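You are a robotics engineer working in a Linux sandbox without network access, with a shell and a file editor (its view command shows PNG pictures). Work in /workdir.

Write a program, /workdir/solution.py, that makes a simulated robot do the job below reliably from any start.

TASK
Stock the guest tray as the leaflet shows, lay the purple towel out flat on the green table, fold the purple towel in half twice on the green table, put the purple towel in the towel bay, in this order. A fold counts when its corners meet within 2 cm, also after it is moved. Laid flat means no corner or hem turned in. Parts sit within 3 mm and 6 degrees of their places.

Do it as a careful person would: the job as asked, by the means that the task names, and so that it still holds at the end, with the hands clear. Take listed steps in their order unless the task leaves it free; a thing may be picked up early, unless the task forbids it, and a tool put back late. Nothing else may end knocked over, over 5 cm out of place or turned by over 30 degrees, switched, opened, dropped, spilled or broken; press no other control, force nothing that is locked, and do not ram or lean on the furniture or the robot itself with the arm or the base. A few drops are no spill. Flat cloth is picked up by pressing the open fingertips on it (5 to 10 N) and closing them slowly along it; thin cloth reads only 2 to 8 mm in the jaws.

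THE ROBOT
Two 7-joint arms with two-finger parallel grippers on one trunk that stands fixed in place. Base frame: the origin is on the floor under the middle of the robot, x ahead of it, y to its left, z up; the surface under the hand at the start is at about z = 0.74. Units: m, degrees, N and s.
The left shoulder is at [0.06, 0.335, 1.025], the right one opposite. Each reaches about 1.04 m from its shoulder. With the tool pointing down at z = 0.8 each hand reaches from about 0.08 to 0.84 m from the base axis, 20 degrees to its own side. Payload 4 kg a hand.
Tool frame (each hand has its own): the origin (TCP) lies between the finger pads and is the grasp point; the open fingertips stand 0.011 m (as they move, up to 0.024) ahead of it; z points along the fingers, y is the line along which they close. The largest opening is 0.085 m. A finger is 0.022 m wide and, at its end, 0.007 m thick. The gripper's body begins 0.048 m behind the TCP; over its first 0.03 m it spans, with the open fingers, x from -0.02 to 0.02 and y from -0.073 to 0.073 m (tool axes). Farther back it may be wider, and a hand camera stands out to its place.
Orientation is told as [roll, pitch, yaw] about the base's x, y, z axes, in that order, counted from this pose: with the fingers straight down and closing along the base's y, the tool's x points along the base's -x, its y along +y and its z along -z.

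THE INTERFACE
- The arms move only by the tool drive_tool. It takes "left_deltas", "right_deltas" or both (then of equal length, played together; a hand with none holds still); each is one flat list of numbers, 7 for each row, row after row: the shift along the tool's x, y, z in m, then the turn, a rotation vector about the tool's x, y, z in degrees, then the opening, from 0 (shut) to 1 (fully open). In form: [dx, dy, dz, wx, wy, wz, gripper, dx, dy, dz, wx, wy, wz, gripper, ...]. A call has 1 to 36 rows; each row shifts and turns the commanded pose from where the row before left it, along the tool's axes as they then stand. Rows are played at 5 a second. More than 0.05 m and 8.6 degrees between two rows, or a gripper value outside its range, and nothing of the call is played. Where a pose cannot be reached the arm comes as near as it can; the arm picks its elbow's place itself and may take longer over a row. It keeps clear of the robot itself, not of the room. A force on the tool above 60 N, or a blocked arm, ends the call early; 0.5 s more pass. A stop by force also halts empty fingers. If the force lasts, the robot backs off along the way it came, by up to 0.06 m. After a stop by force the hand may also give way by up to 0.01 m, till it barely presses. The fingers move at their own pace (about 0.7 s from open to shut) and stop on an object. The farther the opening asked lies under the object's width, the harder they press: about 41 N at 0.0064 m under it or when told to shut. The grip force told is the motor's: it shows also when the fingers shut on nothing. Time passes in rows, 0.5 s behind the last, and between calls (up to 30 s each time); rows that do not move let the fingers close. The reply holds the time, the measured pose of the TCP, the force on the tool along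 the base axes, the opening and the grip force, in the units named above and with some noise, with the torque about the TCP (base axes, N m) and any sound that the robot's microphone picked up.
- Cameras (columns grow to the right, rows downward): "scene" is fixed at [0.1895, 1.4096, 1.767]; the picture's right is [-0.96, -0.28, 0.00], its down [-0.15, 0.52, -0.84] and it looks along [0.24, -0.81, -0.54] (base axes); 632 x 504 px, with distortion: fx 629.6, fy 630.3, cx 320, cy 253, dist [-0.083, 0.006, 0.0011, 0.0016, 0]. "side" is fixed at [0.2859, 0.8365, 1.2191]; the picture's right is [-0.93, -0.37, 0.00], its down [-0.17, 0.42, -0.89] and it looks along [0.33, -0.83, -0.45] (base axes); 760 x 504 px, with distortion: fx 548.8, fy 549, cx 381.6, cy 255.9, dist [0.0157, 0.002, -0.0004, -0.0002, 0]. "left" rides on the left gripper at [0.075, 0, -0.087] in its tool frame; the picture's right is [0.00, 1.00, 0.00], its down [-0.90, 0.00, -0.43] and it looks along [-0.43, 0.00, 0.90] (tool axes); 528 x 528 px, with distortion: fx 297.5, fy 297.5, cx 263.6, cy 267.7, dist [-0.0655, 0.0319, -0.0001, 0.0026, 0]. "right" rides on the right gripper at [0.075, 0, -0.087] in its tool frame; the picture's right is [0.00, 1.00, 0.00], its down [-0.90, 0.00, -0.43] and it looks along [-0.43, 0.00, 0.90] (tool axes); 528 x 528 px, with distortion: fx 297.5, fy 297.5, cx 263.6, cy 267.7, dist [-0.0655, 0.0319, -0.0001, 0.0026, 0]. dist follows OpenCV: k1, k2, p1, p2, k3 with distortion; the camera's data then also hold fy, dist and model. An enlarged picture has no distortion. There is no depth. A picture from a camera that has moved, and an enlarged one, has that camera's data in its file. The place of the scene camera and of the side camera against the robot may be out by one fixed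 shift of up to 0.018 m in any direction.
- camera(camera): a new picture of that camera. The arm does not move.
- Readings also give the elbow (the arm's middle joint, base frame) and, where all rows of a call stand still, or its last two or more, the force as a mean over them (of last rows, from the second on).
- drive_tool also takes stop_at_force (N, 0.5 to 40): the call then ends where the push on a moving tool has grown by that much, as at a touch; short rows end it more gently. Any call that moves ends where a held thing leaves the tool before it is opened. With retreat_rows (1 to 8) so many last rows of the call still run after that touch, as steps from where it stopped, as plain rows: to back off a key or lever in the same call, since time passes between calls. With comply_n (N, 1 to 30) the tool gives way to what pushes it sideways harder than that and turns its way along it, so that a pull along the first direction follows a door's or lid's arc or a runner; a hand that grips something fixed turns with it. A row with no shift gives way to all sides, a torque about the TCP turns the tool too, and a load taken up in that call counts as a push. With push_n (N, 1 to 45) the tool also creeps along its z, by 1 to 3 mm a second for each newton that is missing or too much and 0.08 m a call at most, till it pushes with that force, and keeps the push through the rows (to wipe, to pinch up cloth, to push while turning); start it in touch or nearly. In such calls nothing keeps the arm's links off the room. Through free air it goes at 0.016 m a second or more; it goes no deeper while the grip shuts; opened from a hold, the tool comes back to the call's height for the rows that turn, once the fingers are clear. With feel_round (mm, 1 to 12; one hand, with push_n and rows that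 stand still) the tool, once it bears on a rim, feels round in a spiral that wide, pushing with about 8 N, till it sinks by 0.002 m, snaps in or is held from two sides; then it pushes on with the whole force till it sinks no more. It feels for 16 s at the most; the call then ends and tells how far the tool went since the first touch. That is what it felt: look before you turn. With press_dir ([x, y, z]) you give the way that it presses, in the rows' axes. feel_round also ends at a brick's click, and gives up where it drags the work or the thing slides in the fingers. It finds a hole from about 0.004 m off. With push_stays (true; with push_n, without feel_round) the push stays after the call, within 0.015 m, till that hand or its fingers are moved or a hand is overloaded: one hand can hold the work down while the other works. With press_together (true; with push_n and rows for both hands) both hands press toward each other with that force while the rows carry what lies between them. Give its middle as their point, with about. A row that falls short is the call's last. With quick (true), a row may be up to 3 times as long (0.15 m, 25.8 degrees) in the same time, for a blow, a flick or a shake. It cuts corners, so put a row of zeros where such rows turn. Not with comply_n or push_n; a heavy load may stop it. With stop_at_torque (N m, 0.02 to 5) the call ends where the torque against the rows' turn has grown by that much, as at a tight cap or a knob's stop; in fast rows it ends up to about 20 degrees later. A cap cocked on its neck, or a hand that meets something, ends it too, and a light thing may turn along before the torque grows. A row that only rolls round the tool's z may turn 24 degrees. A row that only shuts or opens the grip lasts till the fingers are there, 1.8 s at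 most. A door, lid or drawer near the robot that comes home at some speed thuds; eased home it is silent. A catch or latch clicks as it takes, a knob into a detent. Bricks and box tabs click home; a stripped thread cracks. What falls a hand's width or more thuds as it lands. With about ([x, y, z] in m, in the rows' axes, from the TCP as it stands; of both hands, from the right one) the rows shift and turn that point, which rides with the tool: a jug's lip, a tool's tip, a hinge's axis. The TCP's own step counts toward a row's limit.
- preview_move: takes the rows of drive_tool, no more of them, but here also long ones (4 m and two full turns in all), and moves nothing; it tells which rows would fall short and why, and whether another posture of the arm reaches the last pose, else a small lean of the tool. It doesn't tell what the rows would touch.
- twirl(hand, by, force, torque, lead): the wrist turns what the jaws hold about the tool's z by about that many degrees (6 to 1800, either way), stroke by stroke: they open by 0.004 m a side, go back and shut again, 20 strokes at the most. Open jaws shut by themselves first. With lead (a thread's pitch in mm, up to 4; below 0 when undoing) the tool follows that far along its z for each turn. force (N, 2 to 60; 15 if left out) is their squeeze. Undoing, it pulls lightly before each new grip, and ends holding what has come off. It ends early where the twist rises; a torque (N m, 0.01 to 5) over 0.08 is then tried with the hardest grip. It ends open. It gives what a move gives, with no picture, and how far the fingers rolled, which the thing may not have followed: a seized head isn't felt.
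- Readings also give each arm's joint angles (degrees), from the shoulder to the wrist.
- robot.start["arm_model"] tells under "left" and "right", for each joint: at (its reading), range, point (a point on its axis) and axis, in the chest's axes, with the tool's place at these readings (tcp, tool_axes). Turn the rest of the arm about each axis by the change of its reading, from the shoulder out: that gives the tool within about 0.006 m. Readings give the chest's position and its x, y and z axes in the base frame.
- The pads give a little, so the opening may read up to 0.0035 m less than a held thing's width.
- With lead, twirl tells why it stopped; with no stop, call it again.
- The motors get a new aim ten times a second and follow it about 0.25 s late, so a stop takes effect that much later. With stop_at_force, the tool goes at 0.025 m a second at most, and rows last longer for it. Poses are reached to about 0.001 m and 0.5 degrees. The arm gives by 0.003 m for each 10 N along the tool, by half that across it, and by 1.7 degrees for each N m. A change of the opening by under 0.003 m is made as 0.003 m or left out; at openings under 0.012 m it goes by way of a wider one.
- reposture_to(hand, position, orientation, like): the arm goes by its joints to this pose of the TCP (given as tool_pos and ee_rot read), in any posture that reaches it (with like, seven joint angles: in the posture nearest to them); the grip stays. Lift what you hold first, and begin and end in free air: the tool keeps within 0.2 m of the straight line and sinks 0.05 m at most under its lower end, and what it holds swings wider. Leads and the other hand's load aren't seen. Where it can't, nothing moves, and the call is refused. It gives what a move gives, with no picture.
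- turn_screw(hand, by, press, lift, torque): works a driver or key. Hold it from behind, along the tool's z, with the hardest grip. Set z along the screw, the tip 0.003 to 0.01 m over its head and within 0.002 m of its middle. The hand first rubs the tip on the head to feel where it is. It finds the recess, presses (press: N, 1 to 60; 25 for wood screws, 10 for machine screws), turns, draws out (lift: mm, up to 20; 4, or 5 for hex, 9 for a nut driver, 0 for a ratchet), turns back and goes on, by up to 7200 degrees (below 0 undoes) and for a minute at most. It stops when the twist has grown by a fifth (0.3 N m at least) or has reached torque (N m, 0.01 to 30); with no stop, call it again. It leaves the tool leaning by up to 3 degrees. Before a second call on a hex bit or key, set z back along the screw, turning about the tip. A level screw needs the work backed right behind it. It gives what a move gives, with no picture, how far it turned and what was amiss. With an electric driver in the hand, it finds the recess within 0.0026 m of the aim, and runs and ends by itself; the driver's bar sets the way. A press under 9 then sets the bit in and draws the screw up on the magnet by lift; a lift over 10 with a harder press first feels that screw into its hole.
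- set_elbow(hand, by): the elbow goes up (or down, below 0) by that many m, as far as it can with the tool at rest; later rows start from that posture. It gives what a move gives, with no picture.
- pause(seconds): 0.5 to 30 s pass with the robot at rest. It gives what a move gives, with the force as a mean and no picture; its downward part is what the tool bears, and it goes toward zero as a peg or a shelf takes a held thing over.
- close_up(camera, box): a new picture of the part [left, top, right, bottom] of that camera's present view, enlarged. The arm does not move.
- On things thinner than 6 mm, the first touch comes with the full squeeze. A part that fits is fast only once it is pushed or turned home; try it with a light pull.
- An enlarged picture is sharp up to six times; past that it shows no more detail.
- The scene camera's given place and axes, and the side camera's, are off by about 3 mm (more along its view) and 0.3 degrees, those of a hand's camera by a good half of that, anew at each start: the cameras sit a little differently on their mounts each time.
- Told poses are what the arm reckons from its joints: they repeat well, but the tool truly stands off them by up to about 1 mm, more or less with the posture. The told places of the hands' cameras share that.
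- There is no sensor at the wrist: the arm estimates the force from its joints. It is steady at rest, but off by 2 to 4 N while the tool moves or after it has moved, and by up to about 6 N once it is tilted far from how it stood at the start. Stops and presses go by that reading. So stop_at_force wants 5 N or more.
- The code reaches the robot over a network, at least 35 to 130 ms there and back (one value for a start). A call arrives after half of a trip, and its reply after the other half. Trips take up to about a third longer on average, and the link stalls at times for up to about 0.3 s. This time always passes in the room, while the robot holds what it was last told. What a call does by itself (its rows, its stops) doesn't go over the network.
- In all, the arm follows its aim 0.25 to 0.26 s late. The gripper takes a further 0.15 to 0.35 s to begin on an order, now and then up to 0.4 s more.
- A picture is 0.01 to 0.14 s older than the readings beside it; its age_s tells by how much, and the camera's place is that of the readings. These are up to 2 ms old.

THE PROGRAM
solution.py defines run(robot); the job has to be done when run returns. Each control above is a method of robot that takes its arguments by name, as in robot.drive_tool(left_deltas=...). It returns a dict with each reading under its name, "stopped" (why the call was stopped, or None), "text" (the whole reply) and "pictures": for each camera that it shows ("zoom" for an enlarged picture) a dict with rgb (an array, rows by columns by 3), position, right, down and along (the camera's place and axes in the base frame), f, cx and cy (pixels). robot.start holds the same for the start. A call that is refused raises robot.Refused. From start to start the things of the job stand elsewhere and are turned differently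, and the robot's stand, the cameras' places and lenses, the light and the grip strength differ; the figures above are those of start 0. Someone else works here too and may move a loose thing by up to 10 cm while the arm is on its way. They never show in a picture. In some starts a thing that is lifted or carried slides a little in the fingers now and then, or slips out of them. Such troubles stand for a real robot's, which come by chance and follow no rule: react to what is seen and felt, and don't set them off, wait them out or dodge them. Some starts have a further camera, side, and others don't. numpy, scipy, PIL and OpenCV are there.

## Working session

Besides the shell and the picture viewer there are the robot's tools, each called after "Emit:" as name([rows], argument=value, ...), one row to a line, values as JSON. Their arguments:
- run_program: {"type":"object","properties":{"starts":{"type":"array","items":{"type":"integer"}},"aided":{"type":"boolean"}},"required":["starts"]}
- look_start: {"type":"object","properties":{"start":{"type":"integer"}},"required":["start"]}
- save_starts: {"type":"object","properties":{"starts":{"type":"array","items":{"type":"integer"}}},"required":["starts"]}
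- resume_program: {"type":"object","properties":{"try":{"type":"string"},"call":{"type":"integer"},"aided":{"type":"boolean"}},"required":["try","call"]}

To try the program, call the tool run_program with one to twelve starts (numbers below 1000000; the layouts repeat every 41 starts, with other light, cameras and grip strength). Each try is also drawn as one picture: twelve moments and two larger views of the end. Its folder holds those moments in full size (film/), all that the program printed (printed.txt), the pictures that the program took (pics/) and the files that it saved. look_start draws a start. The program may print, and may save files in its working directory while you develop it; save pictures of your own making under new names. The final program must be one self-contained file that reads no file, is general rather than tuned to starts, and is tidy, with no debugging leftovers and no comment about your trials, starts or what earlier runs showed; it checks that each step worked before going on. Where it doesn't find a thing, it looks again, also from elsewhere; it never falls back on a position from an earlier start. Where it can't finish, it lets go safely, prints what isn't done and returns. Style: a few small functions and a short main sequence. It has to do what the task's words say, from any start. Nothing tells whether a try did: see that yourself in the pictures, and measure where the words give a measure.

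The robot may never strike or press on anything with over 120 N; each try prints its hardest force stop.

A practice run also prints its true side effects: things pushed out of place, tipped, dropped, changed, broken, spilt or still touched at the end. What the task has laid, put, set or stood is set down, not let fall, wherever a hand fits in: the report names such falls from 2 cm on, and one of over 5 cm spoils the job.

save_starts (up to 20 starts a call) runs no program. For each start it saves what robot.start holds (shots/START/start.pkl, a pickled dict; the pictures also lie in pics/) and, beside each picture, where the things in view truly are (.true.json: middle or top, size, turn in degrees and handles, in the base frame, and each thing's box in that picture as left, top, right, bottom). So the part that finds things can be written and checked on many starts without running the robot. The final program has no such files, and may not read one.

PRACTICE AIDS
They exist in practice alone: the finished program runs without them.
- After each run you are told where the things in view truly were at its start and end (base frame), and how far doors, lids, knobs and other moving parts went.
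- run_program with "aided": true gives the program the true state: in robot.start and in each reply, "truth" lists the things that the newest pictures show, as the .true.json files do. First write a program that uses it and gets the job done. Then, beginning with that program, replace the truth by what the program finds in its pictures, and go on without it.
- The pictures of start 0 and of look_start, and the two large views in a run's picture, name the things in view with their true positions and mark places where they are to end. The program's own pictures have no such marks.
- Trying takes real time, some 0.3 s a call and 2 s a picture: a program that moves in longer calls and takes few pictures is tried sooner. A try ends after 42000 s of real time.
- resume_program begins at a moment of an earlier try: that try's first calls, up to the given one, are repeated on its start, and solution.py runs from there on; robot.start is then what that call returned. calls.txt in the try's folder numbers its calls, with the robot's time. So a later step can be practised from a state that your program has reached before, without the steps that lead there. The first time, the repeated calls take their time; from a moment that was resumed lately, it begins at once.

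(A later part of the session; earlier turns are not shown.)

```bash
cd /workdir; ls runs | sed 's/_start.*//' | uniq -c | tail -8; python3 dev/tx.py 051 | cut -c1-200; for d in runs/051_start* runs/052_start*; do echo $d $(grep -h "stow options" $d/log.txt | cut -d']' -f2- | cut -c14-) ; grep -h "TOWEL pinched" $d/log.txt | tail -1 | cut -c20-200; grep -h "in bay" $d/log.txt | tail -1; done
```

```text
      7 045
      7 046
      7 047
      7 048
      7 049
      7 050
      7 051
      7 052
051_10  d1 T0 r1  AB,DC   2, 15  -2, -2 | aim  -5, 13 | ABD   6,  2   0,  3   4, -2 zB 21 [ 7  7] | bay   0, -4  -5, -7  -5,  3 zB 20 [ 8  9] 
051_15  d2 T0 r1  AB,DC   0, 12   1,-10 | aim  -2,  6 | ABD   5,  2   0, -2   4, -9 zB 26 [11 11] | bay -13, -4 -16, -7  -7,-20 zB 24 [21 21] 
051_22  d2 T0 l1  AB,DC   0, 13   1, -4 | aim  -1,  5 | ABD   7, -2   2, -6   4, -4 zB 24 [ 6  7] | bay   5,  4   7, -4   1,  9 zB 22 [ 9 14] 
051_24  d2 T0 l1  AB,DC  -3, 14   3,-12 | aim   3,  6 | ABD   7,  1   9, -6   5,-12 zB 19 [13 13] | bay   6,  9  15, -5   6, -4 zB 17 [16 16] 
051_27  d2 T0 r1  AB,DC  -3,  9   1, -8 | aim   1,  6 | ABD   4,  6   0,  0   4, -8 zB 22 [14 14] | bay   5, -7   3, -8   5,-19 zB 22 [19 19] 
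051_35  d4 T0 l1  AB,DC   4, 15   1, -6 | aim  -4,  5 | ABD   6, 10  -2, 13   2, -6 zB 16 [16 19] | bay   0,  8  -7, 12  -1,  2 zB 19 [13 13] 
051_39  d1 T0 r1  AB,DC   3, 16   3, -2 | aim  -3,  9 | ABD   6,  3  -2,  4   5, -1 zB 21 [ 7  8] | bay  13, -2   7,  0   8,  3 zB 20 [ 8 13] 
runs/051_start10 [-1.0069, -1.0048, -1.0055, -0.9953, -0.0069, -0.0027, 0.0027, 0.0086] [[0, -4], [0, -4], [0, -9], [0, -19]]
pinched [('right', 0.0137, 'G44.1', [-1.1, -2.4, 4.6], array([ 0.5046, -0.2487,  0.7715]), np.float64(0.0672), [-16.5, 46.1, -20.6, 103.6, -8.5, 35.5, 17.0])]
[69 141 981] in bay [-85, -100, -5] [87, 72, -5]
runs/051_start15 [-1.0196, -1.0071, -1.0099, -1.0059, -0.0152, -0.0017, -0.0029, 0.0067] [[0, -4], [0, -4], [0, -14], [0, -19]]
pinched [('right', 0.0127, 'G43.2', [0.4, 2.5, 7.9], array([ 0.4582, -0.1839,  0.7714]), np.float64(0.0702), [-5.9, 41.3, -16.0, 115.6, -25.1, 23.6, 15.6])]
[75 175 1169] in bay [-93, -101, -5] [90, 75, -5]
runs/051_start22 [-0.9848, -0.9863, -0.9881, -0.9913, -0.9818, -0.9891, -0.9859, -0.9823] [[0, 9], [0, 9], [0, 9], [0, -14]]
pinched [('right', 0.0126, 'G47.5', [0.3, -2.0, 7.5], array([ 0.3651, -0.2143,  0.7758]), np.float64(0.0665), [-12.0, 35.7, -18.6, 133.5, -41.8, 13.5, 35.0])]
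[75 159 1137] in bay [-79, -86, -5] [90, 83, -5]
runs/051_start24 [0.0019, -0.004, -0.001, 0.0008, 0.0081, 0.0053, -0.0026, 0.0063] [[0, 9], [0, 9], [0, 9], [0, -19]]
pinched [('right', 0.0136, 'G37.3', [-1.5, -2.6, 6.4], array([ 0.5029, -0.0987,  0.7744]), np.float64(0.0667), [15.2, 43.5, -1.0, 104.0, -36.5, 31.8, 14.0])]
[75 161 1115] in bay [-75, -89, -5] [91, 82, -5]
runs/051_start27 [-0.9944, -0.9904, -0.9883, -0.9906, -0.9813, -0.9865, -0.989, -0.9836] [[0, 9], [0, 9], [0, 9], [0, -19]]
 pinched [('right', 0.0132, 'G43.2', [1.3, -6.8, 4.8], array([ 0.3166, -0.1036,  0.7758]), np.float64(0.0668), [2.5, 37.8, -30.3, 136.5, 5.5, 0.4, -32.3])]
[75 174 1189] in bay [-73, -87, -5] [89, 86, -5]
runs/051_start35 [-1.0137, -1.0021, -1.024, -1.004, -0.0144, 0.0052, 0.0083, 0.0059] [[11, 9], [5, 4], [11, 9], [0, -19]]
 pinched [('right', 0.0152, 'G39.3', [-0.2, -3.5, 4.3], array([ 0.4598, -0.1763,  0.7728]), np.float64(0.0678), [-9.0, 43.0, -22.3, 113.3, -12.2, 25.0, 7.7])]
[93 203 1455] in bay [-95, -92, -5] [76, 89, -5]
runs/051_start39 [-0.994, -0.9954, -0.9911, -0.9967, -0.998, -0.9883, -0.9811, -0.9858] [[0, 9], [0, 9], [0, 9], [0, -19]]
pinched [('right', 0.0128, 'G41.7', [0.4, -0.2, 6.0], array([ 0.3246, -0.0859,  0.7747]), np.float64(0.0668), [6.0, 38.3, -28.3, 133.1, -20.1, 3.3, -4.9])]
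[69 158 1023] in bay [-84, -87, -5] [76, 85, -5]
runs/052_start208 [-0.9866, -0.9868, -0.9872, -0.989, -0.9814, -0.984, -0.9903, -0.9832] [[0, 9], [0, 9], [0, 9], [0, -19]]
L pinched [('right', 0.0137, 'G35.9', [-2.1, -1.5, 6.3], array([ 0.3659, -0.2193,  0.777 ]), np.float64(0.0674), [-17.4, 36.7, -24.3, 133.6, -29.9, 11.6, 24.2])]
[308 593 2243] in bay [-86, -85, -5] [88, 90, -5]
runs/052_start218 [0.0008, 0.0016, 0.0068, 0.0015, -0.0059, 0.0071, 0.0135, 0.0109] [[0, 9], [0, 9], [0, 9], [0, -19]]
L pinched [('right', 0.0128, 'G40.6', [-0.8, -3.2, 5.2], array([ 0.4125, -0.0851,  0.7749]), np.float64(0.0671), [4.5, 40.7, -24.1, 120.2, -11.2, 12.9, -14.1])]
[305 597 2118] in bay [-92, -91, -5] [74, 83, -5]
runs/052_start220 [-1.0188, -1.007, -1.01, -1.0053, -0.0145, -0.0015, -0.003, 0.0073] [[0, -4], [0, -4], [0, -9], [0, -19]]
L pinched [('right', 0.0129, 'G37.5', [-1.5, -1.6, 6.3], array([ 0.4605, -0.1899,  0.7731]), np.float64(0.0678), [-6.8, 41.1, -16.0, 115.6, -24.9, 23.7, 15.8])]
[443 920 3277] in bay [-82, -86, -5] [92, 81, -5]
runs/052_start225 [-0.9948, -0.9929, -0.9911, -0.9898, 0.0178, 0.0055, 0.0163, 0.0181] [[0, 9], [0, 9], [0, 9], [0, -19]]
L pinched [('right', 0.0143, 'G37.4', [1.2, -4.3, 6.3], array([ 0.4123, -0.1749,  0.7758]), np.float64(0.0674), [6.0, 36.6, -2.1, 124.4, -51.6, 24.4, 40.4])]
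[315 686 2505] in bay [-90, -88, -5] [88, 78, -5]
runs/052_start229 [0.0022, -0.0038, -0.0007, 0.0011, 0.0084, 0.0056, -0.0023, 0.0066] [[0, 9], [0, 9], [0, 9], [0, -19]]
EL pinched [('right', 0.0128, 'G38.3', [-0.3, -2.5, 6.6], array([ 0.5012, -0.0965,  0.776 ]), np.float64(0.0667), [18.0, 43.2, 2.9, 104.0, -40.5, 33.7, 17.7])]
[585 1083 3946] in bay [-67, -83, -5] [99, 89, -5]
runs/052_start232 [-0.9943, -0.9905, -0.9884, -0.9907, -0.9813, -0.9865, -0.9891, -0.9836] [[0, 9], [0, 9], [0, 9], [0, -19]]
L pinched [('right', 0.0124, 'G41.1', [2.3, 0.0, 7.1], array([ 0.3153, -0.0999,  0.7744]), np.float64(0.067), [3.9, 37.9, -29.7, 136.2, 5.3, 0.4, -32.2])]
[345 698 2575] in bay [-85, -87, -5] [82, 91, -5]
runs/052_start235 [-0.9942, -0.9924, -0.9906, -0.9888, 0.0182, 0.0114, 0.0146, 0.0178] [[0, 9], [0, 9], [0, 9], [0, -19]]
L pinched [('right', 0.0132, 'G40.3', [0.2, -2.8, 4.7], array([ 0.4592, -0.156 ,  0.7752]), np.float64(0.067), [2.0, 40.2, -10.7, 114.7, -31.4, 24.8, 18.1])]
[335 697 2418] in bay [-79, -83, -5] [91, 87, -5]
```

```bash
cd /workdir; cat dev/rp.py; cat src_050/y_trial.py; python3 dev/rp.py 048 | cut -c1-200;  python3 dev/rp.py 049 | cut -c1-200; python3 dev/rp.py 050 | cut -c1-200
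```

```text
# repeats of the stow on the table: change of A,B,D relative to C (near, open end)
from tx import *
import collections
K=collections.defaultdict(list); verbose='-v' in sys.argv
for run in [a for a in sys.argv[1:] if a[0]!='-']:
  for d in sorted(glob.glob(f'/workdir/runs/{run}_start*')):
    for i,l in enumerate(re.findall(r'REP (.*)',open(d+'/log.txt').read())):
        name,o,b,p,la,a,w=eval(l); o=np.array(o); b,p,la,a=[np.array(x,float) for x in (b,p,la,a)]
        K[name].append((d.split('/')[-1].replace('_start','_')+'.%d'%i,rel(b,o),rel(a,o),a[:,2]-740,w,rel(p,o),rel(la,o)))
for name,v in sorted(K.items()):
    ch=np.array([x[2]-x[1] for x in v]); c=ch-ch.mean(1,keepdims=True); dev=c-c.mean(0)
    print('##',name,len(v),'mean',s(ch.mean(0)),'| sd of corners near',np.round(np.sqrt((dev**2).sum(0)/max(len(v)-1,1))[:,0],1),'out',np.round(np.sqrt((dev**2).sum(0)/max(len(v)-1,1))[:,1],1),'rms %.1f'%np.sqrt((c**2).mean()))
    if verbose:
        for x in v: print('  ',x[0].ljust(9),s(x[1]),'| change',s(x[2]-x[1]),'| z',np.int32(x[3]).tolist(),'w%2d'%(x[4]*1000),'[%2d>%2d]'%(worst(x[1])[1],worst(x[2])[1]))
def true_corners():  #dev
    return mm([t for t in DEV.get('truth') or [] if t['name'] == 'purple towel' and 'own_corners' in t][0]['own_corners'])  #dev
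def spy(tag):  #dev
    if VAR.get('spy'): DEV['scene'].arms.play(); cv2.imwrite('u%03d_%s.jpg' % (DEV['n'], tag), DEV['scene'].arms.call('camera', camera='left')['pictures']['left']['rgb'][..., 2::-1])  #dev
def trial(scene):  #dev
    hand = scene.arms.right; base = dict(VAR)  #dev
    for name in VAR['plan']:  #dev
        VAR.clear(); VAR.update(base); VAR.update(base['kinds'][name])  #dev
        outline = look_at_towel(scene, 4); before = true_corners()  #dev
        if not outline.measures(SIDE / 2, SIDE / 2, 0.06): return  #dev
        right = unit(np.mean(outline.ends(RIGHT), axis=0) - np.mean(outline.ends(LEFT), axis=0)); near = np.cross(right, Z); side = VAR.get('side', 'R')  #dev
        if side == 'R': outward = right; edge = outline.edge(outline.middle + VAR['offset'] * near, outward)  #dev
        if side == 'N': outward = near; edge = outline.edge(outline.middle + VAR['offset'] * right, outward)  #dev
        if side == 'F': outward = -near; edge = outline.edge(outline.middle + VAR['offset'] * right, outward)  #dev
        if side == 'D': outward = unit(outline.corners[2] - outline.middle); edge = outline.edge(outline.middle, outward)  #dev
        if VAR.get('turn'): outward = unit(outward + np.tan(np.radians(VAR['turn'])) * (near if side == 'R' else right)); edge = outline.edge(edge, outward)  #dev
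        obstacles = Obstacles(scene)  #dev
        pinch = max([Pinch(hand, edge, outward, sense, VAR['bite'], 4, VAR['shut']) for sense in (1, -1)], key=lambda p: ease(obstacles, p, [p.start]))  #dev
        park(scene, hand.other)  #dev
        if VAR.get('spy'):  #dev
            aim = outline.middle + 0.04 * right; spot = aim + VAR['spy'][0] * near + VAR['spy'][1] * right  #dev
            travel(scene, hand.other, tool_pose(spot + 0.12 * Z, heading(aim - spot) + 180, np.cross(Z, unit(spot - aim)) * 35), JAWS).play()  #dev
        take(scene, [pinch]); spy('pinched'); pinched = true_corners(); width = hand.reading('width')  #dev
        tips = pinch.edge - pinch.outward * pinch.flap  #dev
        if VAR.get('lift', True):  #dev
            for tool in laying(pinch, outline, tips, outward, True)[0][::-1]: hand.go(tool, stride=0.018)  #dev
            aside = unit(edge - outline.middle - outward * ((edge - outline.middle) @ outward))  #dev
            for i, tool in enumerate(laying(pinch, outline, tips + 0.008 * outward, outward)[0][1:]):  #dev
                hand.go(moved(tool, -aside * VAR.get('sweep', (0, 0, 0))[i] + outward * VAR.get('over', (0, 0, 0))[i] + Z * VAR.get('up', (0, 0, 0))[i]), stride=0.015)  #dev
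        start = hand.aim  #dev
        for a, b, c in VAR.get('wiggle', ()): hand.go(moved(start, a * outward + b * np.cross(Z, outward) + c * Z), stride=0.01)  #dev
        hand.play(); laid = true_corners(); tnote('in')  #dev
        w = hand.reading('width'); strokes = []  #dev
        for opening, lead, up in VAR.get('strokes') or [(VAR['open'], VAR['lead'], 0.005)]: strokes.append((((opening - w) / 2 + lead) * outward + up * Z, opening)); w = opening  #dev
        if VAR.get('slide'):  #dev
            opening, *way = VAR['slide']; start = hand.aim  #dev
            for k in (1, 2, 3, 4, 4): hand.step(start, hand.reading('width') + (opening - hand.reading('width')) * k / 4)  #dev
            for out, up in way: hand.go(moved(start, out * outward + up * Z), stride=0.008)  #dev
            strokes = []  #dev
        let_go(scene, [hand], *strokes)  #dev
        note('REP', repr((name, np.round(right[:2], 3).tolist(), before, pinched, laid, true_corners(), round(width, 4))))  #dev
    look_at_towel(scene, 4)  #dev
## base 5 mean  -1, 13  -1, 13   1, 18 | sd of corners near [7.7 3.5 7.7 7.1] out [4.9 7.  6.4 6. ] rms 7.5
## diag 5 mean  -4, 10  -1, 12  -7, 10 | sd of corners near [3.1 2.4 8.9 4.3] out [ 6.9  7.4 20.2  6. ] rms 9.0
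## far 4 mean   6, -4  15, -6  -1, -1 | sd of corners near [ 8.7  4.6 11.7  5.8] out [ 6.9 10.9  9.7  8.4] rms 8.9
## hem 5 mean   9, -6  12, -7  12, -6 | sd of corners near [3.1 8.8 8.5 4. ] out [1.6 2.9 5.  1.5] rms 6.1
## near 5 mean  -2, -1   0, -3  -2,  0 | sd of corners near [1.3 1.1 1.8 1.5] out [1.4 1.3 1.1 1.1] rms 1.6
## small 5 mean   0,  6   2,  8  -5,  5 | sd of corners near [ 3.5  5.6 14.3 11.4] out [5.1 5.4 5.5 5.1] rms 7.6
## tilt 5 mean  -2, -5   0, -8  -3,  1 | sd of corners near [2.3 3.  5.9 1.9] out [3.2 4.3 8.  1.8] rms 4.7
## wig 4 mean   6, 11  -1,  9   3, 19 | sd of corners near [8.8 8.1 6.4 8.8] out [4.2 7.6 7.9 9.7] rms 8.5
## N30 3 mean  -4,  6  -3,  4  -3,  4 | sd of corners near [3.7 2.3 6.  1.5] out [0.8 3.8 3.1 1.6] rms 3.2
## N42 4 mean  -5, -1  -4,  0  -9,  1 | sd of corners near [ 1.5  5.9  5.8 10.3] out [2.8 4.  4.7 4.5] rms 5.3
## N50t 1 mean   9,  1  11,  3   9,  0 | sd of corners near [0. 0. 0. 0.] out [0. 0. 0. 0.] rms 3.1
## R28 2 mean   7,-10   9,-12   6, -4 | sd of corners near [4.1 2.3 7.9 1.5] out [1.5 2.2 7.2 3.5] rms 5.2
## R42s 1 mean  -3, -9  -3, -9  -3, -6 | sd of corners near [0. 0. 0. 0.] out [0. 0. 0. 0.] rms 2.9
## R50t 2 mean   1, -1   1,  1   1,  3 | sd of corners near [2.3 0.7 1.8 0.2] out [1.2 4.6 4.  1.7] rms 2.1
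## t30 7 mean  -1,  2   0, -2  -2,  4 | sd of corners near [1.6 1.3 1.4 0.9] out [7.2 4.5 7.4 4.6] rms 4.5
## t30s 7 mean   0, -7   3, -6  -1, -2 | sd of corners near [1.6 4.1 1.8 3.4] out [2.3 8.2 5.3 5.4] rms 4.7
## t45n 4 mean  -7,  1  -2,  0 -12,  3 | sd of corners near [0.7 4.  5.3 9.3] out [1.2 3.  4.  4.7] rms 5.3
## t45o 8 mean   0, -2   4,-10  -1,  2 | sd of corners near [3.2 6.7 3.5 1.8] out [ 7.4 17.1  7.6  4.3] rms 8.2
## t45s 8 mean  -7, -5 -13,-20  -9,  2 | sd of corners near [4.  9.8 8.8 5.1] out [ 5.5 20.4 13.3  8.4] rms 12.0
```

```bash
cd /workdir; cat runs/052_start208/printed.txt | cut -c1-600; grep -h "TOWEL\|AIM\|bay\|flat spot" runs/052_start208/log.txt | cut -c1-260; cat dev/ts.py; python3 dev/ts.py 4 runs/052_start208/t297_look.jpg runs/052_start208/t308_stowed.jpg runs/051_start15/t*stowed.jpg runs/051_start27/t*stowed.jpg $(ls runs/051_start15/t*_in.jpg) $(ls runs/051_start27/t*_in.jpg) $(ls runs/051_start10/t*_in.jpg) $(ls runs/051_start24/t*_in.jpg)
```

```text
[253 475 1505] TOWEL look [[627, -46], [384, 27], [360, -268], [553, -342]] [253 296 206 305] 0.06
[253 475 1505] flat spot 0.0359 [ 456. -112.  740.] yaw 0.0 tilt 0.0
[256 483 1551] TOWEL pinched [('left', 0.0061, 'G24.1', [-2.3, 2.3, 6.8], array([ 0.4294, -0.0377,  0.767 ]), np.float64(0.0427), [47.0, 45.7, 0.4, 95.1, 5.5, 35.4, 43.9]), ('right', 0.0046, 'G39.0', [-2.2, 1.9, 7.4], array([ 0.4049, -0.256 ,  0.7669]), np.flo
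[257 486 1584] TOWEL laid 
[258 490 1605] TOWEL let go 
[261 493 1612] TOWEL look [[619, -12], [310, 44], [313, -267], [561, -319]] [314 311 253 312] 0.0851
[261 493 1612] flat spot 0.0359 [ 456. -112.  740.] yaw 0.0 tilt 0.0
[264 500 1654] TOWEL pinched [('left', 0.0065, 'G19.4', [-2.9, 1.9, 7.7], array([0.3556, 0.0238, 0.7665]), np.float64(0.0461), [50.1, 38.6, 2.0, 114.0, 6.7, 24.3, 34.7]), ('right', 0.0042, 'G38.6', [-4.3, 0.6, 6.5], array([ 0.3567, -0.2475,  0.7672]), np.float
[266 511 1764] TOWEL laid 
[267 515 1796] TOWEL let go 
[270 517 1804] TOWEL look [[622, 43], [306, 47], [302, -268], [619, -274]] [316 315 317 316] 0.0972
[274 525 1843] TOWEL pinched [('left', 0.0046, 'G38.7', [3.0, 1.4, 5.2], array([0.579 , 0.0264, 0.7681]), np.float64(0.0445), [29.4, 58.3, 0.5, 64.4, -2.8, 61.3, 62.7]), ('right', 0.0042, 'G39.0', [1.1, 1.7, 6.9], array([ 0.5762, -0.2568,  0.7673]), np.float64
[275 529 1875] TOWEL turned 
[276 533 1895] TOWEL let go 
[282 536 1905] TOWEL look [[461, 39], [303, 38], [297, -267], [456, -285]] [158 304 160 324] 0.0484
[282 536 1905] AIM [[304, 45, 740], [301, -272, 740], [371, 41, 740], [370, -230, 740]] left 1
[287 547 1950] TOWEL pinched [('left', 0.0076, 'G23.0', [0.2, 4.8, 6.0], array([ 0.3716, -0.0022,  0.7694]), np.float64(0.0471), [45.8, 39.3, 6.3, 112.4, -29.9, 24.4, -13.4])]
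[288 551 1985] TOWEL turned 
[289 555 2005] TOWEL let go 
[297 562 2025] TOWEL look [[466, -126], [304, -118], [299, -283], [455, -281]] [161 164 156 155] 0.0242
[302 574 2086] TOWEL pinched [('right', 0.0137, 'G35.9', [-2.1, -1.5, 6.3], array([ 0.3659, -0.2193,  0.777 ]), np.float64(0.0674), [-17.4, 36.7, -24.3, 133.6, -29.9, 11.6, 24.2])]
[303 577 2122] TOWEL lifted 
[304 581 2165] TOWEL over 
[305 584 2207] TOWEL in (0.0125, 31.6, [-1.2, 1.8, 2.3])
[306 588 2230] TOWEL let go 
[306 588 2230] bay [ 507.2 -521.7  745. ] yaw -108.9 tilt 0.0 outward [-0.32 -0.95  0.  ]
[308 593 2243] TOWEL stowed [[610, -466], [454, -413], [406, -582], [553, -618]] [164 175 152 162] 0.0261
[308 593 2243] in bay [-86, -85, -5] [88, 90, -5]
# sheet of towel dev pictures: python3 dev/ts.py cols files...
import sys; sys.path.insert(0,'/workdir/dev')
from common import *
ims=[]
for f in sys.argv[2:]:
    im=cv2.imread(f)[...,::-1]; s=min(1,300/im.shape[1],260/im.shape[0]); im=np.ascontiguousarray(cv2.resize(im,None,fx=s,fy=s,interpolation=cv2.INTER_AREA))
    cv2.putText(im,f.split('start')[1][:-4],(3,14),0,0.5,(255,0,0),2); ims.append(im)
sheet(ims,int(sys.argv[1]),'/workdir/view/a.png')
```

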